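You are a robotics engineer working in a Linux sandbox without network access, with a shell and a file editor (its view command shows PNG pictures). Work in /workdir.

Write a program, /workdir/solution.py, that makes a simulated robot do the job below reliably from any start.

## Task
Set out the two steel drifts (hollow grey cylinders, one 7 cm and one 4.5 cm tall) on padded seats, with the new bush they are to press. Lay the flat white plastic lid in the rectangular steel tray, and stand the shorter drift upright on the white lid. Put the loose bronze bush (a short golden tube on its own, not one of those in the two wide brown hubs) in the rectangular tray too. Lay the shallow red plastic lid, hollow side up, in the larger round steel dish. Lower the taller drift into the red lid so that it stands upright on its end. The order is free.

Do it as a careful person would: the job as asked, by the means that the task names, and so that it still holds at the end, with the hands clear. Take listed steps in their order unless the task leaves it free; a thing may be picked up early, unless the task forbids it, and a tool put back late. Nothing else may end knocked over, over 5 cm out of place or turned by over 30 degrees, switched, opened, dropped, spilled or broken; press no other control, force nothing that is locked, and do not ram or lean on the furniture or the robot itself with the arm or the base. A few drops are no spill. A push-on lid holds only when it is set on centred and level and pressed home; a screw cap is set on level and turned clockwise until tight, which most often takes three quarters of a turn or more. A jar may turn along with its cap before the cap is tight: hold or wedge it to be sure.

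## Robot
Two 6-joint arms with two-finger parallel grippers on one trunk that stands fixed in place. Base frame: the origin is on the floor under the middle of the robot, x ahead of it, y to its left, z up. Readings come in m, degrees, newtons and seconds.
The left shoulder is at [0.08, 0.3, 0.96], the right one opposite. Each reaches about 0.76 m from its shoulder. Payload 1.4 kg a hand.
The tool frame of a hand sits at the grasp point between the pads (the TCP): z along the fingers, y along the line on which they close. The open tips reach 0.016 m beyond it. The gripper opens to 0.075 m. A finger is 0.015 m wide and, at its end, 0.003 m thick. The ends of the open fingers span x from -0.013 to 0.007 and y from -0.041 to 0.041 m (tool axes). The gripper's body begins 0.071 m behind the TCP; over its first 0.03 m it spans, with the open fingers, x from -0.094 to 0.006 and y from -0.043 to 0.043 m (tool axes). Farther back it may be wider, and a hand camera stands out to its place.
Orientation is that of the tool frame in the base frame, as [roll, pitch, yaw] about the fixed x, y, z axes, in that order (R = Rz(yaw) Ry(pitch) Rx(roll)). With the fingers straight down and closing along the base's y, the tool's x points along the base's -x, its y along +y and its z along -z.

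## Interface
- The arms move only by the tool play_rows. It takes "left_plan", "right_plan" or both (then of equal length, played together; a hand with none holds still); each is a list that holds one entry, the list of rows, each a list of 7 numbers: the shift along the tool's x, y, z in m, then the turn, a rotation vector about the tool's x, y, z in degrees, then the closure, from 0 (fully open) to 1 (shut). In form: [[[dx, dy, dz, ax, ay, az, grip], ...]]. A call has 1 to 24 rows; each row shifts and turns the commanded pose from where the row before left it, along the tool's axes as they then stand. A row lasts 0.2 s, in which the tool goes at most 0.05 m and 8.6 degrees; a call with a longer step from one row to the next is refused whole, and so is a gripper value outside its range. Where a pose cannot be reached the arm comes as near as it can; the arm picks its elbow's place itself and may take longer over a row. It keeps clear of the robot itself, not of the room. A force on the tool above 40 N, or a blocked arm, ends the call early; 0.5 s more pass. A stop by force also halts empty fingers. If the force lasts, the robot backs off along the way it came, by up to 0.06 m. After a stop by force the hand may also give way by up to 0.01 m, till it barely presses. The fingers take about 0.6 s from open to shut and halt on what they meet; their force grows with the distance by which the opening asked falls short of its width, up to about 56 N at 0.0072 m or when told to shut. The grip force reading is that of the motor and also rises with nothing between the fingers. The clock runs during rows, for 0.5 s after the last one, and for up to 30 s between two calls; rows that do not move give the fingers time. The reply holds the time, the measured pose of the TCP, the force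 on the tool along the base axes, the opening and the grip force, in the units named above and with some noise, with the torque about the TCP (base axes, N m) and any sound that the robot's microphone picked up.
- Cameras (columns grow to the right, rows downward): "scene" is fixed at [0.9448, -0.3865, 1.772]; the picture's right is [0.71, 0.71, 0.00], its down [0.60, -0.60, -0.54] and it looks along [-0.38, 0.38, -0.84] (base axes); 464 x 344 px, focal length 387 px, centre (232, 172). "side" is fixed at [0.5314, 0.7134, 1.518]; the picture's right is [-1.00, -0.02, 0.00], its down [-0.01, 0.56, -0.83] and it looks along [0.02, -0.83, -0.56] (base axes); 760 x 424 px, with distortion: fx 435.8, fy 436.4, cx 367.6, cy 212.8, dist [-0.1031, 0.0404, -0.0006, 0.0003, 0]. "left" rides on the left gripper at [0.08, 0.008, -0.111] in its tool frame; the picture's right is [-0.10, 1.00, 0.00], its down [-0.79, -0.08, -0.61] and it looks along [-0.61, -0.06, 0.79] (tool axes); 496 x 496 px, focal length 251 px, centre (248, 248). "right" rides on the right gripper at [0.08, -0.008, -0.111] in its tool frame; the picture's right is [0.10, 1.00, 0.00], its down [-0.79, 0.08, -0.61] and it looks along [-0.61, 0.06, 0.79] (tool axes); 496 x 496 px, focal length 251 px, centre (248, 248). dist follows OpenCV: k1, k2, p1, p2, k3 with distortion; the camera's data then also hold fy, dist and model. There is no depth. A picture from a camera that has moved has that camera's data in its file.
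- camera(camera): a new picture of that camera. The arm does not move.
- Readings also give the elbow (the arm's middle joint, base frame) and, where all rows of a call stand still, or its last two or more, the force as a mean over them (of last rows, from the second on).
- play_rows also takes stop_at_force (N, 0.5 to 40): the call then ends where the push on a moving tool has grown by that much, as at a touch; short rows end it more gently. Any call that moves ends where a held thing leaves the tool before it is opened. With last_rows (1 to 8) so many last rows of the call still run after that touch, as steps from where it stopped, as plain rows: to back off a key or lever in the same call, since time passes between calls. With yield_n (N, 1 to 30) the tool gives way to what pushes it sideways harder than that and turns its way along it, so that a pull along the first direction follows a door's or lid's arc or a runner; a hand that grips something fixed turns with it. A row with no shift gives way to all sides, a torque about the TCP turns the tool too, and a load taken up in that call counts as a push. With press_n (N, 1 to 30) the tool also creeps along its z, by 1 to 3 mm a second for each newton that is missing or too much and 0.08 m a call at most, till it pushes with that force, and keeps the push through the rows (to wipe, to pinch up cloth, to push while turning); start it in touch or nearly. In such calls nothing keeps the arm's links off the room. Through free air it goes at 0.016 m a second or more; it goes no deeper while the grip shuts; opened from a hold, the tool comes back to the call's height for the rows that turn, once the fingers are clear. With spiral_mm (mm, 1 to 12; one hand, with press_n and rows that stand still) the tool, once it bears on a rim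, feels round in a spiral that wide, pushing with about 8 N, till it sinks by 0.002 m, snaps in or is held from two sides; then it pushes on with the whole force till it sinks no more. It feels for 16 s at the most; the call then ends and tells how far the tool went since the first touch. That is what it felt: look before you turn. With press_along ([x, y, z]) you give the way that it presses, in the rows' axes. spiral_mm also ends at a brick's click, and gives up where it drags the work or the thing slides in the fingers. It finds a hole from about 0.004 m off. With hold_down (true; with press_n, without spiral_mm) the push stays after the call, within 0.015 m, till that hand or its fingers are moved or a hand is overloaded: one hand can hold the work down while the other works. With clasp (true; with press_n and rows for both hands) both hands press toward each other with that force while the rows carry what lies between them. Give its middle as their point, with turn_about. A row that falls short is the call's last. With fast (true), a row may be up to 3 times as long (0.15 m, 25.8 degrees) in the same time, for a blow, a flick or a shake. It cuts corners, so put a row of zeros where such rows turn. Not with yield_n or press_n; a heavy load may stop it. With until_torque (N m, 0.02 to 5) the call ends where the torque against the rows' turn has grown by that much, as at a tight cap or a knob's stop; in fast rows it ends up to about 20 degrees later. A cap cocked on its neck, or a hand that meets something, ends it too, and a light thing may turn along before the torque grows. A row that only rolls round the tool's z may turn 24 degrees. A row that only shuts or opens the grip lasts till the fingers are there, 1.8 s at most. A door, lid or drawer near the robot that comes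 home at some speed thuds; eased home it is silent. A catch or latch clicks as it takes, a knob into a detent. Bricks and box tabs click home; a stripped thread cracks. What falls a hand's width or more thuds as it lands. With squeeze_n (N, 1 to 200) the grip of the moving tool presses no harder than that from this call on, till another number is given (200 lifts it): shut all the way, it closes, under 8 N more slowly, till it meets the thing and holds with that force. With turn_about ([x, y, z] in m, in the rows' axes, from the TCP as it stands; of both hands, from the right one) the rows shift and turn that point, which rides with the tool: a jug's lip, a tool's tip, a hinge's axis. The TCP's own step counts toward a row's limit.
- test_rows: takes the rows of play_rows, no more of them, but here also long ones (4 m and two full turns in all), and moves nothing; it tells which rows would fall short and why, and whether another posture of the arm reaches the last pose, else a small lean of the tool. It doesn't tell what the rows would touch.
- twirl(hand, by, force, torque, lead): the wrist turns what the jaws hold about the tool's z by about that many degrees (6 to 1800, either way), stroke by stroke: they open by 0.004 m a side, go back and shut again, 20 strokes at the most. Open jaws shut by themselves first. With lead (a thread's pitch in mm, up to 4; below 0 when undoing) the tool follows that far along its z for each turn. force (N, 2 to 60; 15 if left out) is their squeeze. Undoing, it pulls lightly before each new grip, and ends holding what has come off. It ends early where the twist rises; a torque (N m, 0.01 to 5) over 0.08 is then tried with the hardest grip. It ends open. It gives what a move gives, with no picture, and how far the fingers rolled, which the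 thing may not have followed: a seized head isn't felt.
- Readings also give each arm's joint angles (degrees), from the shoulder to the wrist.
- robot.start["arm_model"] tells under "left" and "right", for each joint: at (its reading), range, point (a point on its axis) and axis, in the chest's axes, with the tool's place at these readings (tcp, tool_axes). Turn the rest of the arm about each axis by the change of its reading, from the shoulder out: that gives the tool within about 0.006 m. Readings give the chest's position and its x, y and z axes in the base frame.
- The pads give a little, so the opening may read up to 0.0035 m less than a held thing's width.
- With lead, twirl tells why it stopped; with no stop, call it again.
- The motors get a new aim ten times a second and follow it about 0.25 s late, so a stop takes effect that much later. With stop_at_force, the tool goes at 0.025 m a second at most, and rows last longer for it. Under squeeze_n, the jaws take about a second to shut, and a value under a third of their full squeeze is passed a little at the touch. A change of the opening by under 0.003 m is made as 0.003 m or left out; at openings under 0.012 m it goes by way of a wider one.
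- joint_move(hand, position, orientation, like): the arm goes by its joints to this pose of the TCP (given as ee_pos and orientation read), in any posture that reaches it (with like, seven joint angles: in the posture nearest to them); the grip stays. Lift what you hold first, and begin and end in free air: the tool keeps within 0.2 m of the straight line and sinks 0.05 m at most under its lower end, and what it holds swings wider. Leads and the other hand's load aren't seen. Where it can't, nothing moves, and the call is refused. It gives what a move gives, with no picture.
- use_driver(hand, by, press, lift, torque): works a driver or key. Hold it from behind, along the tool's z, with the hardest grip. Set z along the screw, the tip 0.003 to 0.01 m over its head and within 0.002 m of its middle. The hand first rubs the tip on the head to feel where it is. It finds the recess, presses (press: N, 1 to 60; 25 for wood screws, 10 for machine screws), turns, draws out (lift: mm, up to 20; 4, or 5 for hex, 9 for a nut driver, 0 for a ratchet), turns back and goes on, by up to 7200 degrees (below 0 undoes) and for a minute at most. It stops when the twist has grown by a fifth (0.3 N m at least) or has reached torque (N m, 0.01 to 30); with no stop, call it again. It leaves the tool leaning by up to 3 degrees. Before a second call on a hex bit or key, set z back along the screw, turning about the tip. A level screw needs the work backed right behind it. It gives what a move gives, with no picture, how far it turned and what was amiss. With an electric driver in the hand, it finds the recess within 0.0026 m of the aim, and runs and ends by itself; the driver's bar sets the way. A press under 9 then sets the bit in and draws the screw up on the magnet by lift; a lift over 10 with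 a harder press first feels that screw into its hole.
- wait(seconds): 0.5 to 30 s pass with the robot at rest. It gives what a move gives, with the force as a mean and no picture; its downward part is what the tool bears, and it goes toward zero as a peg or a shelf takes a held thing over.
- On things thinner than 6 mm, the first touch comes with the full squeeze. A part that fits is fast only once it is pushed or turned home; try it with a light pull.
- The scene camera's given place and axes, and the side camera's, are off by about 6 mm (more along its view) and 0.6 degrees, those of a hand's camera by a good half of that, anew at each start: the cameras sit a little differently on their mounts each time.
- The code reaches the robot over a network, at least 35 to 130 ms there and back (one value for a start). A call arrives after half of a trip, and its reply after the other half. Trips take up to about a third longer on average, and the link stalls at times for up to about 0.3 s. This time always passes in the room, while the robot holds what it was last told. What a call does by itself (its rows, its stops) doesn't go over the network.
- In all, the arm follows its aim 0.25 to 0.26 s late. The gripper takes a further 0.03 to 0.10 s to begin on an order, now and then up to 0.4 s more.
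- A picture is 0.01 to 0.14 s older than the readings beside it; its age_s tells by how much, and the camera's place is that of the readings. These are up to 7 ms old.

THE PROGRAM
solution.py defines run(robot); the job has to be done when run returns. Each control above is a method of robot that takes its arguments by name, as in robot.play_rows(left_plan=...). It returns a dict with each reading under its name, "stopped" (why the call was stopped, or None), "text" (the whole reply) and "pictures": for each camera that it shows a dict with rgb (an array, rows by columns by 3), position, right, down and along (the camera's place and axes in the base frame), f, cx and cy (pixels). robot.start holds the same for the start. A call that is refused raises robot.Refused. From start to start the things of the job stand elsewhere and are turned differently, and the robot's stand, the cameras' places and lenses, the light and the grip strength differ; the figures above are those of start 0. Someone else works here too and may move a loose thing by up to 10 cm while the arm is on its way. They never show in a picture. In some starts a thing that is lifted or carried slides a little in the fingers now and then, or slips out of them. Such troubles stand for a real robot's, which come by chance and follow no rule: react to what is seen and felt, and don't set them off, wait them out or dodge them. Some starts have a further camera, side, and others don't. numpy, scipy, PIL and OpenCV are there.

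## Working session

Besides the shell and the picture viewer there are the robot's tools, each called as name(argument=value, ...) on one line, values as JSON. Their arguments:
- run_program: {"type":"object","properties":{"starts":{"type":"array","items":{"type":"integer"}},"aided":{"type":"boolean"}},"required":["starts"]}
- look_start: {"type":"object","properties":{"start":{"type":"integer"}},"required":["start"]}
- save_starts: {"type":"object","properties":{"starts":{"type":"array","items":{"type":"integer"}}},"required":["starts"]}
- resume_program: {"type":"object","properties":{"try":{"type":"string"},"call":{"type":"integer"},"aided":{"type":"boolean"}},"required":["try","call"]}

Start 0 reads:
time: 0.0
left_ee_pos: [0.3977, 0.2982, 0.8854]
left_orientation: [-179.9, 0.4, 179.4]
left_force: [0.3, -0.3, 0.1]
left_ft_torque: [-0.02, -0.02, 0.0]
left_finger_gap: 0.0751
left_finger_force: 0.0
left_joint angles: [0.3, 26.5, 0.0, 93.4, 59.7, 89.9, -0.3]
left_elbow: [0.198, 0.2989, 1.196]
right_ee_pos: [0.3967, -0.3008, 0.8845]
right_orientation: [179.6, -0.1, -180.0]
right_force: [0.1, -0.2, -0.4]
right_ft_torque: [0.02, 0.02, -0.01]
right_finger_gap: 0.0751
right_finger_force: 0.1
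right_joint angles: [-0.3, 26.8, 0.0, 93.3, 60.0, 89.6, -0.3]
right_elbow: [0.1989, -0.3009, 1.1961]
chest position: [-0.0001, 0.0001, 0.9599]
chest axes: [[1.0, 0.0, 0.0], [0.0, 1.0, 0.0], [0.0, 0.0, 1.0]]
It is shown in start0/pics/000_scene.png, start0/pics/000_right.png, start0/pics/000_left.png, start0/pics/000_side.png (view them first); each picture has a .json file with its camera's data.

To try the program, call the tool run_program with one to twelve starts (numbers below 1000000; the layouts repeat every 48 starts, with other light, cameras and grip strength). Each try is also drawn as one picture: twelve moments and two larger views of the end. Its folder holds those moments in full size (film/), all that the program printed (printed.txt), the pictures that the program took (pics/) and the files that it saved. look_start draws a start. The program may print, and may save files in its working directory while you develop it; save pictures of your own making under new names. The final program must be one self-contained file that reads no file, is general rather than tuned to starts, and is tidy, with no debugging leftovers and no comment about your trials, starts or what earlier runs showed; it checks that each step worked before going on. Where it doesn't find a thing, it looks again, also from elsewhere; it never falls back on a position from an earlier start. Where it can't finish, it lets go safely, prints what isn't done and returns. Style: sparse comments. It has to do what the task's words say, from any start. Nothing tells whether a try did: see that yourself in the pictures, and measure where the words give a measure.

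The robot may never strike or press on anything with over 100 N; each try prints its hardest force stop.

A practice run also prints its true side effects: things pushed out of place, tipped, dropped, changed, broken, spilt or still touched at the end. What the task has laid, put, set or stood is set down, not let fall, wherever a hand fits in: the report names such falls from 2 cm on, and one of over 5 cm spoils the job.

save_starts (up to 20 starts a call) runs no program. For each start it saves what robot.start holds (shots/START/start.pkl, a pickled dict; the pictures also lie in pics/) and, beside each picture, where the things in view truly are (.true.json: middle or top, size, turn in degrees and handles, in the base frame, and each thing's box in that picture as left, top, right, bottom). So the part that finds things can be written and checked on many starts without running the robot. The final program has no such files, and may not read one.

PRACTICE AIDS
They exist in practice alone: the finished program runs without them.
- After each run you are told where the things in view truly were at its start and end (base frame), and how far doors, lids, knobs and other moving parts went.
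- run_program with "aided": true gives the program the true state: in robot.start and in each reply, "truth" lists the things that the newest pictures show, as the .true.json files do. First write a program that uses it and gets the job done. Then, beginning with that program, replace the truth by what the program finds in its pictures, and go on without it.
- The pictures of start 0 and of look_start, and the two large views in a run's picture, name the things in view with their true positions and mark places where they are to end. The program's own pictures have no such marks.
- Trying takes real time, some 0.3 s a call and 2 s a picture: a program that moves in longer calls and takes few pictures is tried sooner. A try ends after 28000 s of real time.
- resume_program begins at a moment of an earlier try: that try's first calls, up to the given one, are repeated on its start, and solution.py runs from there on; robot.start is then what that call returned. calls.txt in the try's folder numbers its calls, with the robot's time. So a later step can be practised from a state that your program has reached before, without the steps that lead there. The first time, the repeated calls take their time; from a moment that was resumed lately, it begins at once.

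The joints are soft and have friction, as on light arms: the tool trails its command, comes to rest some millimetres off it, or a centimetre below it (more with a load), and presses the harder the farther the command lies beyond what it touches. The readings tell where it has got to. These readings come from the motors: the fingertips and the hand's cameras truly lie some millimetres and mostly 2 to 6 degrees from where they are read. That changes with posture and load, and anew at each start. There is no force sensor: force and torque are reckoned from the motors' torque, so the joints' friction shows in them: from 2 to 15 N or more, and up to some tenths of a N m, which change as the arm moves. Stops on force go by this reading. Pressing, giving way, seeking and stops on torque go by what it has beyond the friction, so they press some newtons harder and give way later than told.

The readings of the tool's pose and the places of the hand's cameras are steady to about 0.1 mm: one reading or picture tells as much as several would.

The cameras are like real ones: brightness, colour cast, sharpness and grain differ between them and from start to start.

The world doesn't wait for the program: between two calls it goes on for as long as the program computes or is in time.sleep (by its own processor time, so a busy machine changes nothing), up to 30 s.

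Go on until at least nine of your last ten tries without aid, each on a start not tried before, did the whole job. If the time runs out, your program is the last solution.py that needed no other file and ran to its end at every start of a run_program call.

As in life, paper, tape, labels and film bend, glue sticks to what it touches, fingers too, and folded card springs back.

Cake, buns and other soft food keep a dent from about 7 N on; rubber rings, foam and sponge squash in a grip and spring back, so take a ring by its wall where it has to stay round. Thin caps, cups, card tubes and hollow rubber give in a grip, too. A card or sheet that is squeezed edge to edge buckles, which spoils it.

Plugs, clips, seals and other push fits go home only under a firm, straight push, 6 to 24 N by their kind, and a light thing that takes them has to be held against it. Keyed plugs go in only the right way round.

```bash
cd /workdir; ls -laR . | head -50; cat start0/pics/*.json; nproc; python3 --version; python3 -c "import cv2, scipy, numpy; print(cv2.__version__, scipy.__version__, numpy.__version__)"
```

```text
.:
total 16
drwxr-xr-x  4 agent agent 4096 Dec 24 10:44 .
drwxr-xr-x 22 root  root  4096 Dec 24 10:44 ..
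drwxr-xr-x  2 agent agent 4096 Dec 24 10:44 pics
drwxr-xr-x  3 agent agent 4096 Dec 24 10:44 start0

./pics:
total 8
drwxr-xr-x 2 agent agent 4096 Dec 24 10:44 .
drwxr-xr-x 4 agent agent 4096 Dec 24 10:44 ..

./start0:
total 12
drwxr-xr-x 3 agent agent 4096 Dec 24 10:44 .
drwxr-xr-x 4 agent agent 4096 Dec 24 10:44 ..
drwxr-xr-x 2 agent agent 4096 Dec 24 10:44 pics

./start0/pics:
total 1412
drwxr-xr-x 2 agent agent   4096 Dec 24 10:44 .
drwxr-xr-x 3 agent agent   4096 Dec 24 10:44 ..
-rw-r--r-- 1 agent agent    199 Jan  1  1970 000_left.json
-rw-r--r-- 1 agent agent 336477 Jan  1  1970 000_left.png
-rw-r--r-- 1 agent agent    198 Jan  1  1970 000_right.json
-rw-r--r-- 1 agent agent 321831 Jan  1  1970 000_right.png
-rw-r--r-- 1 agent agent    195 Jan  1  1970 000_scene.json
-rw-r--r-- 1 agent agent 246826 Jan  1  1970 000_scene.png
-rw-r--r-- 1 agent agent    277 Jan  1  1970 000_side.json
-rw-r--r-- 1 agent agent 506313 Jan  1  1970 000_side.png
{"position": [0.3162, 0.3061, 0.9961], "right": [0.1067, 0.9943, 0.0003], "down": [0.7822, -0.0842, 0.6173], "along": [0.6138, -0.0657, -0.7867], "f": 251.2, "cx": 248.0, "cy": 248.0, "age_s": 0.026}{"position": [0.3158, -0.3088, 0.9947], "right": [-0.0975, 0.9952, 0.0083], "down": [0.7877, 0.0721, 0.6118], "along": [0.6082, 0.0663, -0.791], "f": 251.2, "cx": 248.0, "cy": 248.0, "age_s": 0.024}{"position": [0.9448, -0.3865, 1.772], "right": [0.7062, 0.708, 0.0], "down": [0.5967, -0.5952, -0.5382], "along": [-0.381, 0.3801, -0.8428], "f": 387.0, "cx": 232.0, "cy": 172.0, "age_s": 0.078}{"position": [0.5314, 0.7134, 1.518], "right": [-0.9998, -0.0192, 0.0], "down": [-0.0108, 0.5618, -0.8272], "along": [0.0159, -0.8271, -0.5619], "f": 435.8, "cx": 367.6, "cy": 212.8, "fy": 436.4, "dist": [-0.1031, 0.0404, -0.0006, 0.0003, 0], "model":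 "radial", "age_s": 0.068}2
Python 3.13.15
4.12.0 1.16.1 2.3.5
```

View /workdir/start0/pics/000_scene.png

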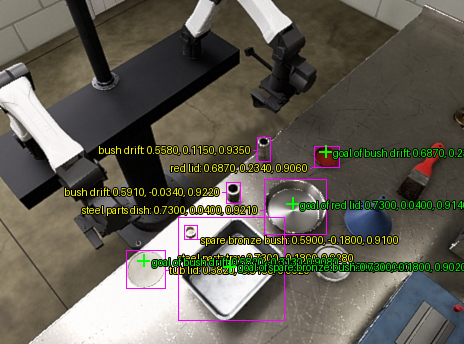

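View /workdir/start0/pics/000_right.png

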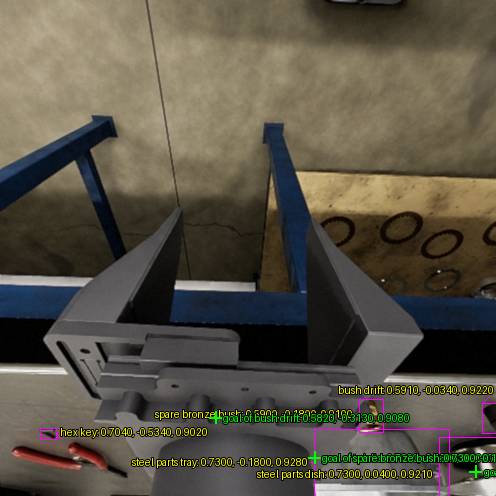

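View /workdir/start0/pics/000_left.png

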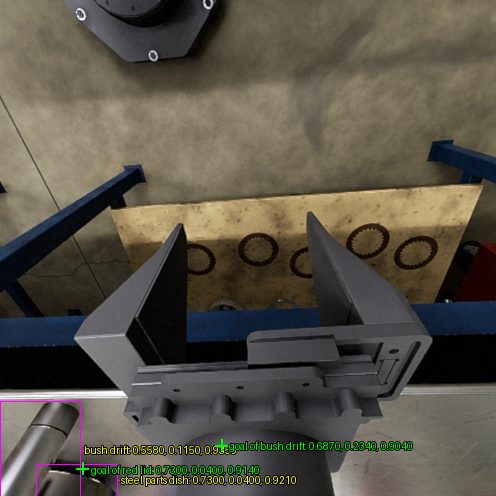

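View /workdir/start0/pics/000_side.png

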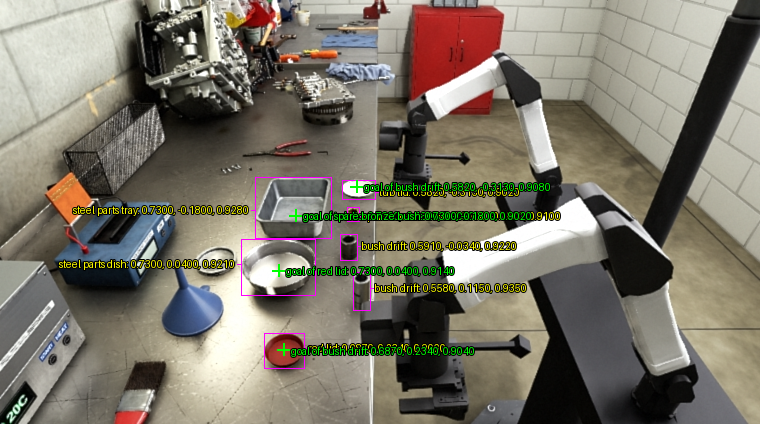

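save_starts(starts=[0,1,2,3,4,5,6,7,8,9,10,11,12,13,14,15,16,17,18,19])

```text
shots/0: start.pkl, pics/000_scene.true.json, pics/000_right.true.json, pics/000_left.true.json, pics/000_side.true.json
shots/1: start.pkl, pics/000_scene.true.json, pics/000_right.true.json, pics/000_left.true.json, pics/000_side.true.json
shots/2: start.pkl, pics/000_scene.true.json, pics/000_right.true.json, pics/000_left.true.json, pics/000_side.true.json
shots/3: start.pkl, pics/000_scene.true.json, pics/000_right.true.json, pics/000_left.true.json, pics/000_side.true.json
shots/4: start.pkl, pics/000_scene.true.json, pics/000_right.true.json, pics/000_left.true.json, pics/000_side.true.json
shots/5: start.pkl, pics/000_scene.true.json, pics/000_right.true.json, pics/000_left.true.json, pics/000_side.true.json
shots/6: start.pkl, pics/000_scene.true.json, pics/000_right.true.json, pics/000_left.true.json, pics/000_side.true.json
shots/7: start.pkl, pics/000_scene.true.json, pics/000_right.true.json, pics/000_left.true.json, pics/000_side.true.json
shots/8: start.pkl, pics/000_scene.true.json, pics/000_right.true.json, pics/000_left.true.json, pics/000_side.true.json
shots/9: start.pkl, pics/000_scene.true.json, pics/000_right.true.json, pics/000_left.true.json, pics/000_side.true.json
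shots/10: start.pkl, pics/000_scene.true.json, pics/000_right.true.json, pics/000_left.true.json, pics/000_side.true.json
shots/11: start.pkl, pics/000_scene.true.json, pics/000_right.true.json, pics/000_left.true.json, pics/000_side.true.json
shots/12: start.pkl, pics/000_scene.true.json, pics/000_right.true.json, pics/000_left.true.json, pics/000_side.true.json
shots/13: start.pkl, pics/000_scene.true.json, pics/000_right.true.json, pics/000_left.true.json, pics/000_side.true.json
shots/14: start.pkl, pics/000_scene.true.json, pics/000_right.true.json, pics/000_left.true.json, pics/000_side.true.json
shots/15: start.pkl, pics/000_scene.true.json, pics/000_right.true.json, pics/000_left.true.json, pics/000_side.true.json
shots/16: start.pkl, pics/000_scene.true.json, pics/000_right.true.json, pics/000_left.true.json, pics/000_side.true.json
shots/17: start.pkl, pics/000_scene.true.json, pics/000_right.true.json, pics/000_left.true.json, pics/000_side.true.json
shots/18: start.pkl, pics/000_scene.true.json, pics/000_right.true.json, pics/000_left.true.json, pics/000_side.true.json
shots/19: start.pkl, pics/000_scene.true.json, pics/000_right.true.json, pics/000_left.true.json, pics/000_side.true.json
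```

```bash
cd /workdir; ls -R shots/0; cat shots/0/pics/000_scene.true.json; echo; cat shots/0/pics/000_side.true.json; python3 -c "
import pickle
d=pickle.load(open('shots/0/start.pkl','rb'))
for k,v in d.items():
    if k=='pictures':
        for c,p in v.items(): print(c,{a:(b if a!='rgb' else b.shape) for a,b in p.items()})
    else: print(k,':',v)
"
```

```text
shots/0:
pics
start.pkl

shots/0/pics:
000_left.json
000_left.png
000_left.true.json
000_right.json
000_right.png
000_right.true.json
000_scene.json
000_scene.png
000_scene.true.json
000_side.json
000_side.png
000_side.true.json
{"time_s": 0.0, "things": [{"name": "tub lid", "centre": [0.582, -0.313, 0.902], "size": [0.089, 0.089, 0.005], "yaw": -95.0, "tilt": 0, "foot_top_z": [0.9, 0.905], "box": [126, 250, 165, 288]}, {"name": "steel parts tray", "top": [0.73, -0.18, 0.902], "size": [0.16, 0.12], "yaw": -90.0}, {"name": "bush drift", "centre": [0.591, -0.034, 0.922], "size": [0.036, 0.036, 0.045], "yaw": 74.0, "tilt": 0, "foot_top_z": [0.9, 0.945], "box": [226, 182, 240, 203]}, {"name": "spare bronze bush", "centre": [0.59, -0.18, 0.91], "size": [0.028, 0.028, 0.02], "yaw": -90.0, "tilt": 0, "foot_top_z": [0.9, 0.92], "box": [184, 225, 197, 239]}, {"name": "red lid", "centre": [0.687, 0.234, 0.906], "size": [0.068, 0.068, 0.012], "yaw": 77.0, "tilt": 0, "foot_top_z": [0.9, 0.912], "box": [314, 146, 339, 167]}, {"name": "dish", "top": [0.73, 0.04, 0.914], "size": [0.094, 0.094], "yaw": -90.0}, {"name": "bush drift", "centre": [0.558, 0.115, 0.935], "size": [0.032, 0.032, 0.07], "yaw": 132.0, "tilt": 0, "foot_top_z": [0.9, 0.97], "box": [257, 137, 270, 161]}, {"name": "red lid", "top": [0.687, 0.234, 0.904], "size": [0.044, 0.044], "yaw": 77.0}, {"name": "steel parts tray", "centre": [0.73, -0.18, 0.928],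 "size": [0.19, 0.15, 0.056], "yaw": -90.0, "tilt": 0, "foot_top_z": [0.9, 0.956], "box": [178, 217, 284, 320]}, {"name": "hex key", "centre": [0.704, -0.534, 0.902], "size": [0.034, 0.02, 0.004], "yaw": -175.0, "tilt": 0, "foot_top_z": [0.9, 0.904]}, {"name": "steel parts dish", "centre": [0.73, 0.04, 0.921], "size": [0.15, 0.146, 0.042], "yaw": -90.0, "tilt": 0, "foot_top_z": [0.9, 0.942], "box": [264, 179, 326, 234]}]}
{"time_s": 0.0, "things": [{"name": "tub lid", "centre": [0.582, -0.313, 0.902], "size": [0.089, 0.089, 0.005], "yaw": -95.0, "tilt": 0, "foot_top_z": [0.9, 0.905], "box": [342, 180, 375, 199]}, {"name": "steel parts tray", "top": [0.73, -0.18, 0.902], "size": [0.16, 0.12], "yaw": -90.0}, {"name": "bush drift", "centre": [0.591, -0.034, 0.922], "size": [0.036, 0.036, 0.045], "yaw": 74.0, "tilt": 0, "foot_top_z": [0.9, 0.945], "box": [340, 234, 357, 260]}, {"name": "spare bronze bush", "centre": [0.59, -0.18, 0.91], "size": [0.028, 0.028, 0.02], "yaw": -90.0, "tilt": 0, "foot_top_z": [0.9, 0.92], "box": [347, 207, 359, 221]}, {"name": "red lid", "centre": [0.687, 0.234, 0.906], "size": [0.068, 0.068, 0.012], "yaw": 77.0, "tilt": 0, "foot_top_z": [0.9, 0.912], "box": [264, 333, 304, 368]}, {"name": "dish", "top": [0.73, 0.04, 0.914], "size": [0.094, 0.094], "yaw": -90.0}, {"name": "bush drift", "centre": [0.558, 0.115, 0.935], "size": [0.032, 0.032, 0.07], "yaw": 132.0, "tilt": 0, "foot_top_z": [0.9, 0.97], "box": [353, 272, 370, 310]}, {"name": "red lid", "top": [0.687, 0.234, 0.904], "size": [0.044, 0.044], "yaw": 77.0}, {"name": "steel parts tray", "centre": [0.73, -0.18, 0.928], "size": [0.19, 0.15, 0.056], "yaw": -90.0, "tilt": 0, "foot_top_z": [0.9, 0.956], "box": [255, 177, 331, 238]}, {"name": "hex key", "centre": [0.704, -0.534, 0.902], "size": [0.034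, 0.02, 0.004], "yaw": -175.0, "tilt": 0, "foot_top_z": [0.9, 0.904]}, {"name": "steel parts dish", "centre": [0.73, 0.04, 0.921], "size": [0.15, 0.146, 0.042], "yaw": -90.0, "tilt": 0, "foot_top_z": [0.9, 0.942], "box": [241, 239, 315, 295]}]}stopped : None
text : time: 0.0
left_ee_pos: [0.3977, 0.2982, 0.8854]
left_orientation: [-179.9, 0.4, 179.4]
left_force: [0.3, -0.3, 0.1]
left_ft_torque: [-0.02, -0.02, 0.0]
left_finger_gap: 0.0751
left_finger_force: 0.0
left_joint angles: [0.3, 26.5, 0.0, 93.4, 59.7, 89.9, -0.3]
left_elbow: [0.198, 0.2989, 1.196]
right_ee_pos: [0.3967, -0.3008, 0.8845]
right_orientation: [179.6, -0.1, -180.0]
right_force: [0.1, -0.2, -0.4]
right_ft_torque: [0.02, 0.02, -0.01]
right_finger_gap: 0.0751
right_finger_force: 0.1
right_joint angles: [-0.3, 26.8, 0.0, 93.3, 60.0, 89.6, -0.3]
right_elbow: [0.1989, -0.3009, 1.1961]
chest position: [-0.0001, 0.0001, 0.9599]
chest axes: [[1.0, 0.0, 0.0], [0.0, 1.0, 0.0], [0.0, 0.0, 1.0]]
time : 0.0
left_ee_pos : [0.3977, 0.2982, 0.8854]
left_orientation : [-179.9, 0.4, 179.4]
left_force : [0.3, -0.3, 0.1]
left_ft_torque : [-0.02, -0.02, 0.0]
left_finger_gap : 0.0751
left_finger_force : 0.0
left_joint angles : [0.3, 26.5, 0.0, 93.4, 59.7, 89.9, -0.3]
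left_elbow : [0.198, 0.2989, 1.196]
right_ee_pos : [0.3967, -0.3008, 0.8845]
right_orientation : [179.6, -0.1, -180.0]
right_force : [0.1, -0.2, -0.4]
right_ft_torque : [0.02, 0.02, -0.01]
right_finger_gap : 0.0751
right_finger_force : 0.1
right_joint angles : [-0.3, 26.8, 0.0, 93.3, 60.0, 89.6, -0.3]
right_elbow : [0.1989, -0.3009, 1.1961]
chest position : [-0.0001, 0.0001, 0.9599]
chest axes : [[1.0, 0.0, 0.0], [0.0, 1.0, 0.0], [0.0, 0.0, 1.0]]
scene {'position': array([ 0.9448, -0.3865,  1.772 ]), 'right': array([0.7062, 0.708 , 0.    ]), 'down': array([ 0.5967, -0.5952, -0.5382]), 'along': array([-0.381 ,  0.3801, -0.8428]), 'f': 387.0, 'cx': 232.0, 'cy': 172.0, 'age_s': 0.078, 'rgb': (344, 464, 3)}
right {'position': array([ 0.3158, -0.3088,  0.9947]), 'right': array([-0.0975,  0.9952,  0.0083]), 'down': array([0.7877, 0.0721, 0.6118]), 'along': array([ 0.6082,  0.0663, -0.791 ]), 'f': 251.2, 'cx': 248.0, 'cy': 248.0, 'age_s': 0.024, 'rgb': (496, 496, 3)}
left {'position': array([0.3162, 0.3061, 0.9961]), 'right': array([1.067e-01, 9.943e-01, 3.000e-04]), 'down': array([ 0.7822, -0.0842,  0.6173]), 'along': array([ 0.6138, -0.0657, -0.7867]), 'f': 251.2, 'cx': 248.0, 'cy': 248.0, 'age_s': 0.026, 'rgb': (496, 496, 3)}
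side {'position': array([0.5314, 0.7134, 1.518 ]), 'right': array([-0.9998, -0.0192,  0.    ]), 'down': array([-0.0108,  0.5618, -0.8272]), 'along': array([ 0.0159, -0.8271, -0.5619]), 'f': 435.8, 'cx': 367.6, 'cy': 212.8, 'fy': 436.4, 'dist': array([-0.1031,  0.0404, -0.0006,  0.0003,  0.    ]), 'model': 'radial', 'age_s': 0.068, 'rgb': (424, 760, 3)}
arm_model : {'left': {'at': [0.31, 26.51, 0.0, 93.4, 59.71, 89.91, -0.26], 'range': [[-148.0, 173.0], [-88.0, 118.0], [0.0, 0.0], [2.0, 175.0], [-88.0, 88.0], [2.0, 178.0], [-118.0, 118.0]], 'point': [[0.06, 0.3, -0.0409], [0.08, 0.2999, 0.0], [0.08, 0.2999, 0.0], [0.1978, 0.2992, 0.2362], [0.4401, 0.2979, 0.1661], [0.4801, 0.2977, 0.0923], [0.4408, 0.2979, 0.0568]], 'axis': [[0.0, 0.0, -1.0], [0.0054, 1.0, 0.0], [0.0, 0.0, 0.0], [0.0054, 1.0, 0.0], [0.0054, 1.0, 0.0], [1.0, -0.0054, 0.0065], [-0.0065, 0.0017, 1.0]], 'slides': [False, False, False, False, False, False, False], 'tcp': [0.3977, 0.2981, -0.0745], 'tool_axes': [[-0.9999, 0.01, -0.0066], [0.01, 1.0, -0.0016], [0.0065, -0.0017, -1.0]]}, 'right': {'at': [-0.29, 26.76, 0.0, 93.33, 59.98, 89.59, -0.27], 'range': [[-148.0, 173.0], [-88.0, 118.0], [0.0, 0.0], [2.0, 175.0], [-88.0, 88.0], [2.0, 178.0], [-118.0, 118.0]], 'point': [[0.06, -0.3, -0.0409], [0.08, -0.3001, 0.0], [0.08, -0.3001, 0.0], [0.1988, -0.3007, 0.2357], [0.4409, -0.3019, 0.1648], [0.4803, -0.3022, 0.0908], [0.4408, -0.3017, 0.0555]], 'axis': [[0.0, 0.0, 1.0], [0.0051, 1.0, 0.0], [0.0, 0.0, 0.0], [0.0051, 1.0, 0.0], [0.0051, 1.0, 0.0], [-1.0, 0.0051, 0.0013], [-0.0012, 0.0072, -1.0]], 'slides': [False, False, False, False, False, False, False], 'tcp': [0.3966, -0.3007, -0.0754], 'tool_axes': [[-1.0, 0.0005, 0.0012], [0.0005, 1.0, 0.0072], [-0.0012, 0.0072, -1.0]]}}
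```

save_starts(starts=[20,21,22,23,24,25,26,27,28,29,30,31,32,33,34,35,36,37,38,39])

```text
shots/20: start.pkl, pics/000_scene.true.json, pics/000_right.true.json, pics/000_left.true.json, pics/000_side.true.json
shots/21: start.pkl, pics/000_scene.true.json, pics/000_right.true.json, pics/000_left.true.json, pics/000_side.true.json
shots/22: start.pkl, pics/000_scene.true.json, pics/000_right.true.json, pics/000_left.true.json, pics/000_side.true.json
shots/23: start.pkl, pics/000_scene.true.json, pics/000_right.true.json, pics/000_left.true.json, pics/000_side.true.json
shots/24: start.pkl, pics/000_scene.true.json, pics/000_right.true.json, pics/000_left.true.json, pics/000_side.true.json
shots/25: start.pkl, pics/000_scene.true.json, pics/000_right.true.json, pics/000_left.true.json, pics/000_side.true.json
shots/26: start.pkl, pics/000_scene.true.json, pics/000_right.true.json, pics/000_left.true.json, pics/000_side.true.json
shots/27: start.pkl, pics/000_scene.true.json, pics/000_right.true.json, pics/000_left.true.json, pics/000_side.true.json
shots/28: start.pkl, pics/000_scene.true.json, pics/000_right.true.json, pics/000_left.true.json, pics/000_side.true.json
shots/29: start.pkl, pics/000_scene.true.json, pics/000_right.true.json, pics/000_left.true.json, pics/000_side.true.json
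shots/30: start.pkl, pics/000_scene.true.json, pics/000_right.true.json, pics/000_left.true.json, pics/000_side.true.json
shots/31: start.pkl, pics/000_scene.true.json, pics/000_right.true.json, pics/000_left.true.json, pics/000_side.true.json
shots/32: start.pkl, pics/000_scene.true.json, pics/000_right.true.json, pics/000_left.true.json, pics/000_side.true.json
shots/33: start.pkl, pics/000_scene.true.json, pics/000_right.true.json, pics/000_left.true.json, pics/000_side.true.json
shots/34: start.pkl, pics/000_scene.true.json, pics/000_right.true.json, pics/000_left.true.json, pics/000_side.true.json
shots/35: start.pkl, pics/000_scene.true.json, pics/000_right.true.json, pics/000_left.true.json, pics/000_side.true.json
shots/36: start.pkl, pics/000_scene.true.json, pics/000_right.true.json, pics/000_left.true.json, pics/000_side.true.json
shots/37: start.pkl, pics/000_scene.true.json, pics/000_right.true.json, pics/000_left.true.json, pics/000_side.true.json
shots/38: start.pkl, pics/000_scene.true.json, pics/000_right.true.json, pics/000_left.true.json, pics/000_side.true.json
shots/39: start.pkl, pics/000_scene.true.json, pics/000_right.true.json, pics/000_left.true.json, pics/000_side.true.json
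```

save_starts(starts=[40,41,42,43,44,45,46,47,48,49,50,51,52,53,54,55,56,57,58,59])

```text
shots/40: start.pkl, pics/000_scene.true.json, pics/000_right.true.json, pics/000_left.true.json, pics/000_side.true.json
shots/41: start.pkl, pics/000_scene.true.json, pics/000_right.true.json, pics/000_left.true.json, pics/000_side.true.json
shots/42: start.pkl, pics/000_scene.true.json, pics/000_right.true.json, pics/000_left.true.json, pics/000_side.true.json
shots/43: start.pkl, pics/000_scene.true.json, pics/000_right.true.json, pics/000_left.true.json, pics/000_side.true.json
shots/44: start.pkl, pics/000_scene.true.json, pics/000_right.true.json, pics/000_left.true.json, pics/000_side.true.json
shots/45: start.pkl, pics/000_scene.true.json, pics/000_right.true.json, pics/000_left.true.json, pics/000_side.true.json
shots/46: start.pkl, pics/000_scene.true.json, pics/000_right.true.json, pics/000_left.true.json, pics/000_side.true.json
shots/47: start.pkl, pics/000_scene.true.json, pics/000_right.true.json, pics/000_left.true.json, pics/000_side.true.json
shots/48: start.pkl, pics/000_scene.true.json, pics/000_right.true.json, pics/000_left.true.json, pics/000_side.true.json
shots/49: start.pkl, pics/000_scene.true.json, pics/000_right.true.json, pics/000_left.true.json, pics/000_side.true.json
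shots/50: start.pkl, pics/000_scene.true.json, pics/000_right.true.json, pics/000_left.true.json, pics/000_side.true.json
shots/51: start.pkl, pics/000_scene.true.json, pics/000_right.true.json, pics/000_left.true.json, pics/000_side.true.json
shots/52: start.pkl, pics/000_scene.true.json, pics/000_right.true.json, pics/000_left.true.json, pics/000_side.true.json
shots/53: start.pkl, pics/000_scene.true.json, pics/000_right.true.json, pics/000_left.true.json, pics/000_side.true.json
shots/54: start.pkl, pics/000_scene.true.json, pics/000_right.true.json, pics/000_left.true.json, pics/000_side.true.json
shots/55: start.pkl, pics/000_scene.true.json, pics/000_right.true.json, pics/000_left.true.json, pics/000_side.true.json
shots/56: start.pkl, pics/000_scene.true.json, pics/000_right.true.json, pics/000_left.true.json, pics/000_side.true.json
shots/57: start.pkl, pics/000_scene.true.json, pics/000_right.true.json, pics/000_left.true.json, pics/000_side.true.json
shots/58: start.pkl, pics/000_scene.true.json, pics/000_right.true.json, pics/000_left.true.json, pics/000_side.true.json
shots/59: start.pkl, pics/000_scene.true.json, pics/000_right.true.json, pics/000_left.true.json, pics/000_side.true.json
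```

```bash
cd /workdir; mkdir -p dev; cat > dev/summ.py <<'E'
import pickle, json, glob, numpy as np
for s in range(60):
    d=pickle.load(open(f'shots/{s}/start.pkl','rb'))
    th={}
    for f in glob.glob(f'shots/{s}/pics/*.true.json'):
        for t in json.load(open(f))['things']:
            if 'centre' in t:
                n=t['name']
                if n=='bush drift': n+='%d'%round(t['size'][2]*1000)
                th[n]=t
    sc=d['pictures']['scene']
    print(s, list(d['pictures']), sc['rgb'].shape, np.round(sc['position'],2), sc['f'], 'dist' in sc, d['left_ee_pos'], d['chest position'])
    print('    ', '; '.join(f"{n}:{t['centre']} y{t['yaw']:.0f}" for n,t in sorted(th.items())))
E
python3 dev/summ.py
```

```text
0 ['scene', 'right', 'left', 'side'] (344, 464, 3) [ 0.94 -0.39  1.77] 387.0 False [0.3977, 0.2982, 0.8854] [-0.0001, 0.0001, 0.9599]
     bush drift45:[0.591, -0.034, 0.922] y74; bush drift70:[0.558, 0.115, 0.935] y132; hex key:[0.704, -0.534, 0.902] y-175; red lid:[0.687, 0.234, 0.906] y77; spare bronze bush:[0.59, -0.18, 0.91] y-90; steel parts dish:[0.73, 0.04, 0.921] y-90; steel parts tray:[0.73, -0.18, 0.928] y-90; tub lid:[0.582, -0.313, 0.902] y-95
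1 ['scene', 'right', 'left', 'side'] (344, 464, 3) [ 0.94 -0.67  1.52] 415.6 False [0.3987, 0.3008, 0.8858] [0.0001, 0.0, 0.9602]
     bush drift45:[0.6, -0.111, 0.922] y-19; bush drift70:[0.585, 0.013, 0.935] y68; hex key:[0.704, -0.534, 0.902] y-175; red lid:[0.608, 0.229, 0.906] y56; spare bronze bush:[0.59, -0.18, 0.91] y-90; steel parts dish:[0.711, 0.033, 0.921] y-96; steel parts tray:[0.73, -0.18, 0.928] y-90; tub lid:[0.58, -0.302, 0.902] y170
2 ['scene', 'right', 'left', 'side'] (344, 464, 3) [ 0.96 -0.26  1.73] 434.2 False [0.3974, 0.301, 0.8852] [0.0001, 0.0002, 0.9599]Traceback (most recent call last):
  File "/workdir/dev/summ.py", line 13, in <module>
    print('    ', '; '.join(f"{n}:{t['centre']} y{t['yaw']:.0f}" for n,t in sorted(th.items())))
                  ~~~~~~~~~^^^^^^^^^^^^^^^^^^^^^^^^^^^^^^^^^^^^^^^^^^^^^^^^^^^^^^^^^^^^^^^^^^^^
  File "/workdir/dev/summ.py", line 13, in <genexpr>
    print('    ', '; '.join(f"{n}:{t['centre']} y{t['yaw']:.0f}" for n,t in sorted(th.items())))
                                                  ~^^^^^^^
KeyError: 'yaw'
```

```bash
cd /workdir; cat > dev/summ.py <<'E'
import pickle, json, glob, numpy as np
ab={'bush drift45':'S','bush drift70':'T','red lid':'R','spare bronze bush':'B','steel parts dish':'D','steel parts tray':'Y','tub lid':'W'}
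sizes={}
for s in range(60):
    d=pickle.load(open(f'shots/{s}/start.pkl','rb'))
    th={}
    for f in glob.glob(f'shots/{s}/pics/*.true.json'):
        for t in json.load(open(f))['things']:
            if 'centre' in t:
                n=t['name']
                if n=='bush drift': n+='%d'%round(t['size'][2]*1000)
                th[ab.get(n,n)]=t
                sizes.setdefault(n,set()).add((tuple(t.get('size',())),tuple(t.get('foot_top_z',())),t.get('tilt')))
    sc=d['pictures']['scene']
    print(s, 'side' in d['pictures'], np.round(sc['position'],2), sc['f'], 'dist' in sc, ' '.join(f"{n}:{t['centre'][0]:.3f},{t['centre'][1]:.3f}"+(f"/{t.get('yaw')}" if n in 'DY' else '') for n,t in sorted(th.items()) if n!='hex key'))
for k,v in sizes.items(): print(k,v)
E
python3 dev/summ.py
```

```text
0 True [ 0.94 -0.39  1.77] 387.0 False B:0.590,-0.180 D:0.730,0.040/-90.0 R:0.687,0.234 S:0.591,-0.034 T:0.558,0.115 W:0.582,-0.313 Y:0.730,-0.180/-90.0
1 True [ 0.94 -0.67  1.52] 415.6 False B:0.590,-0.180 D:0.711,0.033/-96.0 R:0.608,0.229 S:0.600,-0.111 T:0.585,0.013 W:0.580,-0.302 Y:0.730,-0.180/-90.0
2 True [ 0.96 -0.26  1.73] 434.2 False B:0.540,-0.130 D:0.680,0.090/-90.0 R:0.527,0.284 S:0.539,0.015 T:0.533,0.076 W:0.532,-0.215 Y:0.680,-0.130/-90.0 funnel:0.830,0.190 pliers handle:0.781,-0.526 ring pliers:0.794,-0.478
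3 True [0.26 0.69 2.04] 472.6 False B:0.540,-0.130 D:0.680,0.090/-90.0 R:0.614,0.304 S:0.514,-0.030 T:0.515,0.098 W:0.537,-0.245 Y:0.680,-0.130/-90.0 funnel:0.830,0.190 pliers handle:0.781,-0.526 ring pliers:0.794,-0.478
4 True [ 1.09 -0.13  1.64] 412.3 False B:0.540,-0.130 D:0.680,0.090/-90.0 R:0.542,0.197 S:0.525,-0.010 T:0.561,0.068 W:0.536,-0.245 Y:0.680,-0.130/-90.0 funnel:0.830,0.190 pliers handle:0.781,-0.526 ring pliers:0.794,-0.478
5 True [ 0.66 -0.69  1.84] 437.0 False B:0.540,-0.180 D:0.680,0.040/-90.0 R:0.608,0.233 S:0.564,-0.098 T:0.562,0.124 W:0.534,-0.302
6 True [0.92 0.6  1.61] 383.6 False B:0.590,-0.130 D:0.730,0.090/-90.0 R:0.664,0.309 S:0.597,-0.069 T:0.550,0.165 W:0.580,-0.252 Y:0.730,-0.130/-90.0
7 True [ 0.97 -0.22  1.65] 412.8 False B:0.440,-0.130 D:0.580,0.090/-90.0 R:0.569,0.272 S:0.464,-0.022 T:0.405,0.038 W:0.433,-0.229 Y:0.580,-0.130/-90.0 funnel:0.730,0.190 pliers handle:0.681,-0.526 ring pliers:0.694,-0.478
8 True [0.88 0.6  1.5 ] 439.3 False B:0.540,-0.030 D:0.666,0.201/-164.0 R:0.517,0.205 S:0.537,0.028 T:0.502,0.124 W:0.531,-0.169 Y:0.680,-0.030/-90.0 funnel:0.830,0.290 pliers handle:0.781,-0.426 ring pliers:0.794,-0.378
9 True [1.06 0.84 1.77] 472.6 False B:0.590,-0.080 D:0.708,0.131/-9.0 R:0.710,0.268 S:0.576,0.009 T:0.564,0.245 W:0.588,-0.239 Y:0.730,-0.080/-90.0 ring pliers:0.844,-0.428
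10 True [ 1.11 -0.09  1.64] 435.5 False B:0.540,-0.130 D:0.680,0.090/-90.0 R:0.560,0.228 S:0.562,-0.055 T:0.505,0.049 W:0.526,-0.232 Y:0.680,-0.130/-90.0 funnel:0.830,0.190 pliers handle:0.781,-0.526 ring pliers:0.794,-0.478
11 True [ 0.96 -0.43  1.65] 472.6 False B:0.540,-0.080 D:0.680,0.140/-90.0 R:0.607,0.351 S:0.517,-0.005 T:0.514,0.210 W:0.550,-0.200 Y:0.680,-0.080/-90.0 funnel:0.830,0.240 pliers handle:0.781,-0.476 ring pliers:0.794,-0.428
12 True [ 0.92 -0.55  1.62] 390.7 False B:0.590,-0.130 D:0.730,0.090/-90.0 R:0.666,0.292 S:0.592,-0.062 T:0.557,0.052 W:0.603,-0.289 Y:0.730,-0.130/-90.0
13 True [ 1.17 -0.8   1.69] 472.6 False B:0.590,-0.130 D:0.719,0.076/86.0 R:0.579,0.196 S:0.566,-0.074 T:0.649,0.204 W:0.579,-0.247 Y:0.730,-0.130/-90.0
14 True [ 1.12 -0.47  1.72] 461.3 False B:0.540,-0.130 D:0.665,0.076/99.0 R:0.545,0.303 S:0.544,-0.016 T:0.527,0.121 W:0.531,-0.283 clutch drum:0.671,-0.809 funnel:0.830,0.190 pliers handle:0.781,-0.526 ring pliers:0.794,-0.478 shift solenoid:0.722,-0.710
15 True [ 1.06 -0.    1.7 ] 472.6 False B:0.540,-0.030 D:0.677,0.197/-96.0 R:0.542,0.227 S:0.556,0.048 T:0.513,0.132 W:0.527,-0.171 Y:0.680,-0.030/-90.0 funnel:0.830,0.290 pliers handle:0.781,-0.426 ring pliers:0.794,-0.378
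16 True [ 1.26 -0.19  1.52] 444.6 False B:0.590,-0.180 D:0.730,0.040/-90.0 R:0.571,0.222 S:0.615,-0.050 T:0.594,0.061 W:0.577,-0.261 Y:0.730,-0.180/-90.0
17 True [ 0.69 -0.64  1.61] 405.5 False B:0.590,-0.130 D:0.695,0.094/0.0 R:0.603,0.250 S:0.605,-0.035 T:0.588,0.131 W:0.588,-0.223 Y:0.730,-0.130/-90.0
18 True [1.14 0.1  1.61] 464.4 False B:0.540,-0.130 D:0.680,0.090/-90.0 R:0.590,0.275 S:0.532,-0.017 T:0.571,0.106 W:0.528,-0.245 Y:0.680,-0.130/-90.0 funnel:0.830,0.190 pliers handle:0.781,-0.526 ring pliers:0.794,-0.478
19 True [ 1.12 -0.39  1.62] 390.4 False B:0.590,-0.180 D:0.730,0.040/-90.0 R:0.604,0.251 S:0.594,-0.060 T:0.579,0.024 W:0.574,-0.288 Y:0.730,-0.180/-90.0
20 True [ 1.06 -0.73  1.56] 472.6 False B:0.540,-0.180 D:0.659,0.053/-100.0 R:0.684,0.200 S:0.508,-0.121 T:0.524,-0.003 W:0.538,-0.304
21 True [ 1.17 -0.43  1.48] 414.2 False B:0.590,-0.180 D:0.717,0.055/-73.0 R:0.579,0.210 S:0.614,-0.128 T:0.579,0.050 W:0.592,-0.264 Y:0.730,-0.180/-90.0
22 True [ 0.93 -0.37  1.68] 449.5 False B:0.540,-0.130 D:0.661,0.071/107.0 R:0.662,0.244 S:0.516,-0.050 T:0.535,0.139 W:0.526,-0.252 Y:0.680,-0.130/-90.0 funnel:0.830,0.190 pliers handle:0.781,-0.526 ring pliers:0.794,-0.478
23 True [0.53 0.71 1.57] 372.3 False B:0.540,-0.130 D:0.680,0.090/-90.0 R:0.532,0.291 S:0.509,0.006 T:0.570,0.056 W:0.524,-0.279 clutch drum:0.671,-0.809 funnel:0.830,0.190 pliers handle:0.781,-0.526 ring pliers:0.794,-0.478
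24 True [ 1.24 -0.29  1.51] 451.1 False B:0.590,-0.080 D:0.730,0.140/-90.0 R:0.600,0.281 S:0.594,0.065 T:0.601,0.169 W:0.584,-0.235 Y:0.730,-0.080/-90.0 ring pliers:0.844,-0.428
25 True [ 1.13 -0.    1.7 ] 451.4 False B:0.590,-0.130 D:0.730,0.090/-90.0 R:0.693,0.256 S:0.614,-0.036 T:0.598,0.115 W:0.570,-0.224 Y:0.730,-0.130/-90.0
26 True [1.12 0.03 1.64] 437.3 False B:0.540,-0.130 D:0.686,0.075/-91.0 R:0.660,0.277 S:0.522,-0.079 T:0.523,0.179 W:0.533,-0.208 Y:0.680,-0.130/-90.0 funnel:0.830,0.190 pliers handle:0.781,-0.526 ring pliers:0.794,-0.478
27 True [ 0.93 -0.47  1.68] 411.4 False B:0.590,-0.130 D:0.730,0.090/-90.0 R:0.606,0.284 S:0.582,0.021 T:0.619,0.083 W:0.580,-0.230 Y:0.730,-0.130/-90.0
28 True [1.19 0.07 1.64] 470.2 False B:0.590,-0.180 D:0.717,0.043/173.0 R:0.640,0.218 S:0.564,-0.118 T:0.560,0.031 W:0.578,-0.276 Y:0.730,-0.180/-90.0
29 True [ 0.84 -0.64  1.49] 426.2 False B:0.540,-0.130 D:0.680,0.090/-90.0 R:0.651,0.261 S:0.564,0.040 T:0.529,0.099 W:0.533,-0.235 Y:0.680,-0.130/-90.0 funnel:0.830,0.190 pliers handle:0.781,-0.526 ring pliers:0.794,-0.478
30 True [ 1.25 -0.21  1.57] 442.9 False B:0.590,-0.080 D:0.713,0.116/100.0 R:0.700,0.339 S:0.593,0.134 T:0.551,0.187 W:0.582,-0.213 Y:0.730,-0.080/-90.0 ring pliers:0.844,-0.428
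31 True [ 1.01 -0.5   1.59] 400.8 False B:0.590,-0.130 D:0.730,0.090/-90.0 R:0.609,0.218 S:0.606,-0.078 T:0.603,0.026 W:0.584,-0.238 Y:0.730,-0.130/-90.0
32 True [ 0.85 -0.34  1.77] 405.8 False B:0.540,-0.130 D:0.675,0.161/89.0 R:0.590,0.314 S:0.542,-0.005 T:0.527,0.147 W:0.527,-0.210 Y:0.680,-0.130/-90.0 funnel:0.830,0.190 pliers handle:0.781,-0.526 ring pliers:0.794,-0.478
33 True [ 1.02 -0.84  1.73] 472.6 False B:0.540,-0.030 D:0.680,0.190/-90.0 R:0.546,0.308 S:0.560,0.049 T:0.571,0.177 W:0.518,-0.133 Y:0.680,-0.030/-90.0 funnel:0.830,0.290 pliers handle:0.781,-0.426 ring pliers:0.794,-0.378
34 True [0.52 0.67 1.61] 349.8 False B:0.540,-0.130 D:0.653,0.114/-172.0 R:0.544,0.311 S:0.535,-0.064 T:0.547,-0.002 W:0.535,-0.274 Y:0.680,-0.130/-90.0 funnel:0.830,0.190 pliers handle:0.781,-0.526 ring pliers:0.794,-0.478
35 True [0.5  0.61 1.69] 349.0 False B:0.540,-0.130 D:0.680,0.090/-90.0 R:0.532,0.313 S:0.524,-0.019 T:0.550,0.066 W:0.532,-0.274 Y:0.680,-0.130/-90.0 funnel:0.830,0.190 pliers handle:0.781,-0.526 ring pliers:0.794,-0.478
36 True [0.19 0.56 1.72] 341.3 False B:0.440,-0.130 D:0.580,0.090/-90.0 R:0.450,0.327 S:0.455,-0.021 T:0.424,0.065 W:0.450,-0.250 Y:0.580,-0.130/-90.0 funnel:0.730,0.190 pliers handle:0.681,-0.526 ring pliers:0.694,-0.478
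37 True [0.93 0.63 1.99] 472.6 False B:0.540,-0.180 D:0.680,0.040/-90.0 R:0.603,0.246 S:0.506,-0.025 T:0.632,0.145 W:0.534,-0.276 Y:0.680,-0.180/-90.0 ring pliers:0.794,-0.528
38 True [1.02 0.53 1.63] 412.5 False B:0.540,-0.130 D:0.680,0.090/-90.0 R:0.641,0.313 S:0.546,-0.003 T:0.525,0.059 W:0.531,-0.283 clutch drum:0.671,-0.809 funnel:0.830,0.190 pliers handle:0.781,-0.526 ring pliers:0.794,-0.478 shift solenoid:0.722,-0.710
39 True [1.06 0.49 1.55] 472.6 False B:0.540,-0.180 D:0.680,0.040/-90.0 R:0.631,0.200 S:0.516,-0.090 T:0.526,0.099 W:0.533,-0.339
40 True [0.96 0.48 1.67] 415.8 False B:0.540,-0.080 D:0.649,0.215/93.0 R:0.575,0.352 S:0.529,0.030 T:0.523,0.189 W:0.530,-0.211 Y:0.680,-0.080/-90.0 funnel:0.830,0.240 pliers handle:0.781,-0.476 ring pliers:0.794,-0.428
41 True [1.16 0.11 1.66] 439.2 False B:0.590,-0.130 D:0.707,0.065/86.0 R:0.732,0.244 S:0.577,-0.072 T:0.570,0.054 W:0.587,-0.258 Y:0.730,-0.130/-90.0
42 True [ 0.99 -0.49  1.54] 395.7 False B:0.540,-0.130 D:0.680,0.090/-90.0 R:0.682,0.261 S:0.513,0.100 T:0.566,0.038 W:0.533,-0.263 Y:0.680,-0.130/-90.0 funnel:0.830,0.190 pliers handle:0.781,-0.526 ring pliers:0.794,-0.478
43 True [0.64 0.53 1.71] 468.1 False B:0.540,-0.130 D:0.680,0.090/-90.0 R:0.534,0.186 S:0.572,-0.084 T:0.536,0.054 W:0.535,-0.219 Y:0.680,-0.130/-90.0 funnel:0.830,0.190 pliers handle:0.781,-0.526 ring pliers:0.794,-0.478
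44 True [0.34 0.54 1.68] 381.4 False B:0.540,-0.130 D:0.676,0.098/-177.0 R:0.643,0.243 S:0.500,-0.015 T:0.564,-0.028 W:0.538,-0.263 Y:0.680,-0.130/-90.0 funnel:0.830,0.190 pliers handle:0.781,-0.526 ring pliers:0.794,-0.478
45 True [0.72 0.56 1.69] 411.9 False B:0.590,-0.080 D:0.730,0.140/-90.0 R:0.591,0.245 S:0.598,0.004 T:0.592,0.083 W:0.581,-0.239 Y:0.730,-0.080/-90.0 ring pliers:0.844,-0.428
46 True [1.08 0.01 1.66] 418.5 False B:0.540,-0.030 D:0.662,0.207/-83.0 R:0.519,0.210 S:0.507,0.055 T:0.534,0.125 W:0.526,-0.119 Y:0.680,-0.030/-90.0 funnel:0.830,0.290 pliers handle:0.781,-0.426 ring pliers:0.794,-0.378
47 True [0.38 0.53 1.78] 391.2 False B:0.540,-0.130 D:0.680,0.090/-90.0 R:0.660,0.289 S:0.508,-0.055 T:0.517,0.085 W:0.528,-0.274 clutch drum:0.671,-0.809 funnel:0.830,0.190 pliers handle:0.781,-0.526 ring pliers:0.794,-0.478
48 True [0.44 0.65 1.6 ] 384.3 False B:0.590,-0.180 D:0.730,0.040/-90.0 R:0.687,0.234 S:0.591,-0.034 T:0.558,0.115 W:0.582,-0.313 Y:0.730,-0.180/-90.0
49 True [0.91 0.57 1.6 ] 448.8 False B:0.590,-0.180 D:0.711,0.033/-96.0 R:0.608,0.229 S:0.600,-0.111 T:0.585,0.013 W:0.580,-0.302 Y:0.730,-0.180/-90.0
50 True [ 1.1  -0.01  1.66] 436.3 False B:0.540,-0.130 D:0.680,0.090/-90.0 R:0.527,0.284 S:0.539,0.015 T:0.533,0.076 W:0.532,-0.215 Y:0.680,-0.130/-90.0 funnel:0.830,0.190 pliers handle:0.781,-0.526 ring pliers:0.794,-0.478
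51 True [0.77 0.59 1.65] 372.0 False B:0.540,-0.130 D:0.680,0.090/-90.0 R:0.614,0.304 S:0.514,-0.030 T:0.515,0.098 W:0.537,-0.245 Y:0.680,-0.130/-90.0 funnel:0.830,0.190 pliers handle:0.781,-0.526 ring pliers:0.794,-0.478
52 True [ 0.82 -0.37  1.75] 369.4 False B:0.540,-0.130 D:0.680,0.090/-90.0 R:0.542,0.197 S:0.525,-0.010 T:0.561,0.068 W:0.536,-0.245 Y:0.680,-0.130/-90.0 pliers handle:0.781,-0.526 ring pliers:0.794,-0.478
53 True [ 1.12 -0.55  1.69] 472.6 False B:0.540,-0.180 D:0.680,0.040/-90.0 R:0.608,0.233 S:0.564,-0.098 T:0.562,0.124 W:0.534,-0.302
54 True [0.08 0.54 2.05] 472.6 False B:0.590,-0.130 D:0.730,0.090/-90.0 R:0.664,0.309 S:0.597,-0.069 T:0.550,0.165 W:0.580,-0.252 Y:0.730,-0.130/-90.0
55 True [ 0.75 -0.35  1.75] 388.6 False B:0.440,-0.130 D:0.580,0.090/-90.0 R:0.569,0.272 S:0.464,-0.022 T:0.405,0.038 W:0.433,-0.229 Y:0.580,-0.130/-90.0 funnel:0.730,0.190 pliers handle:0.681,-0.526 ring pliers:0.694,-0.478
56 True [ 0.86 -0.46  1.66] 440.8 False B:0.540,-0.030 D:0.666,0.201/-164.0 R:0.517,0.205 S:0.537,0.028 T:0.502,0.124 W:0.531,-0.169 Y:0.680,-0.030/-90.0 funnel:0.830,0.290 pliers handle:0.781,-0.426 ring pliers:0.794,-0.378
57 True [ 0.81 -0.61  1.6 ] 411.9 False B:0.590,-0.080 D:0.708,0.131/-9.0 R:0.710,0.268 S:0.576,0.009 T:0.564,0.245 W:0.588,-0.239 Y:0.730,-0.080/-90.0 ring pliers:0.844,-0.428
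58 True [1.04 0.16 1.69] 472.6 False B:0.540,-0.130 D:0.680,0.090/-90.0 R:0.560,0.228 S:0.562,-0.055 T:0.505,0.049 W:0.526,-0.232 Y:0.680,-0.130/-90.0 funnel:0.830,0.190 pliers handle:0.781,-0.526 ring pliers:0.794,-0.478
59 True [ 0.97 -0.46  1.61] 426.2 False B:0.540,-0.080 D:0.680,0.140/-90.0 R:0.607,0.351 S:0.517,-0.005 T:0.514,0.210 W:0.550,-0.200 Y:0.680,-0.080/-90.0 funnel:0.830,0.240 pliers handle:0.781,-0.476 ring pliers:0.794,-0.428
tub lid {((0.089, 0.089, 0.005), (0.9, 0.905), 0)}
bush drift45 {((0.036, 0.036, 0.045), (0.9, 0.945), 0)}
spare bronze bush {((0.028, 0.028, 0.02), (0.9, 0.92), 0)}
red lid {((0.068, 0.068, 0.012), (0.9, 0.912), 0)}
bush drift70 {((0.032, 0.032, 0.07), (0.9, 0.97), 0)}
steel parts tray {((0.19, 0.15, 0.056), (0.9, 0.956), 0)}
hex key {((0.034, 0.02, 0.004), (0.9, 0.904), 0)}
steel parts dish {((0.15, 0.146, 0.042), (0.9, 0.942), 0)}
ring pliers {((0.047, 0.222, 0.015), (0.899, 0.914), 0)}
pliers handle {((), (), None)}
funnel {((0.135, 0.115, 0.125), (0.9, 1.025), 0)}
clutch drum {((0.196, 0.196, 0.08), (0.9, 0.98), 0)}
shift solenoid {((0.051, 0.024, 0.031), (0.996, 1.027), 0)}
```

```bash
cd /workdir; cat > dev/mont.py <<'E'
import pickle, sys, numpy as np, cv2
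cam=sys.argv[1]; ss=eval(sys.argv[2]); cols=int(sys.argv[3])
ims=[]
for s in ss:
    d=pickle.load(open(f'shots/{s}/start.pkl','rb'))
    im=d['pictures'][cam]['rgb'][:,:,::-1].copy()
    cv2.putText(im,str(s),(5,20),0,0.7,(0,255,255),2)
    ims.append(im)
h=max(i.shape[0] for i in ims); w=max(i.shape[1] for i in ims)
ims=[cv2.copyMakeBorder(i,0,h-i.shape[0],0,w-i.shape[1],0) for i in ims]
while len(ims)%cols: ims.append(np.zeros_like(ims[0]))
cv2.imwrite('dev/m.png',np.vstack([np.hstack(ims[i:i+cols]) for i in range(0,len(ims),cols)]))
E
python3 dev/mont.py scene "range(12)" 4
```

```text
(no output)
```

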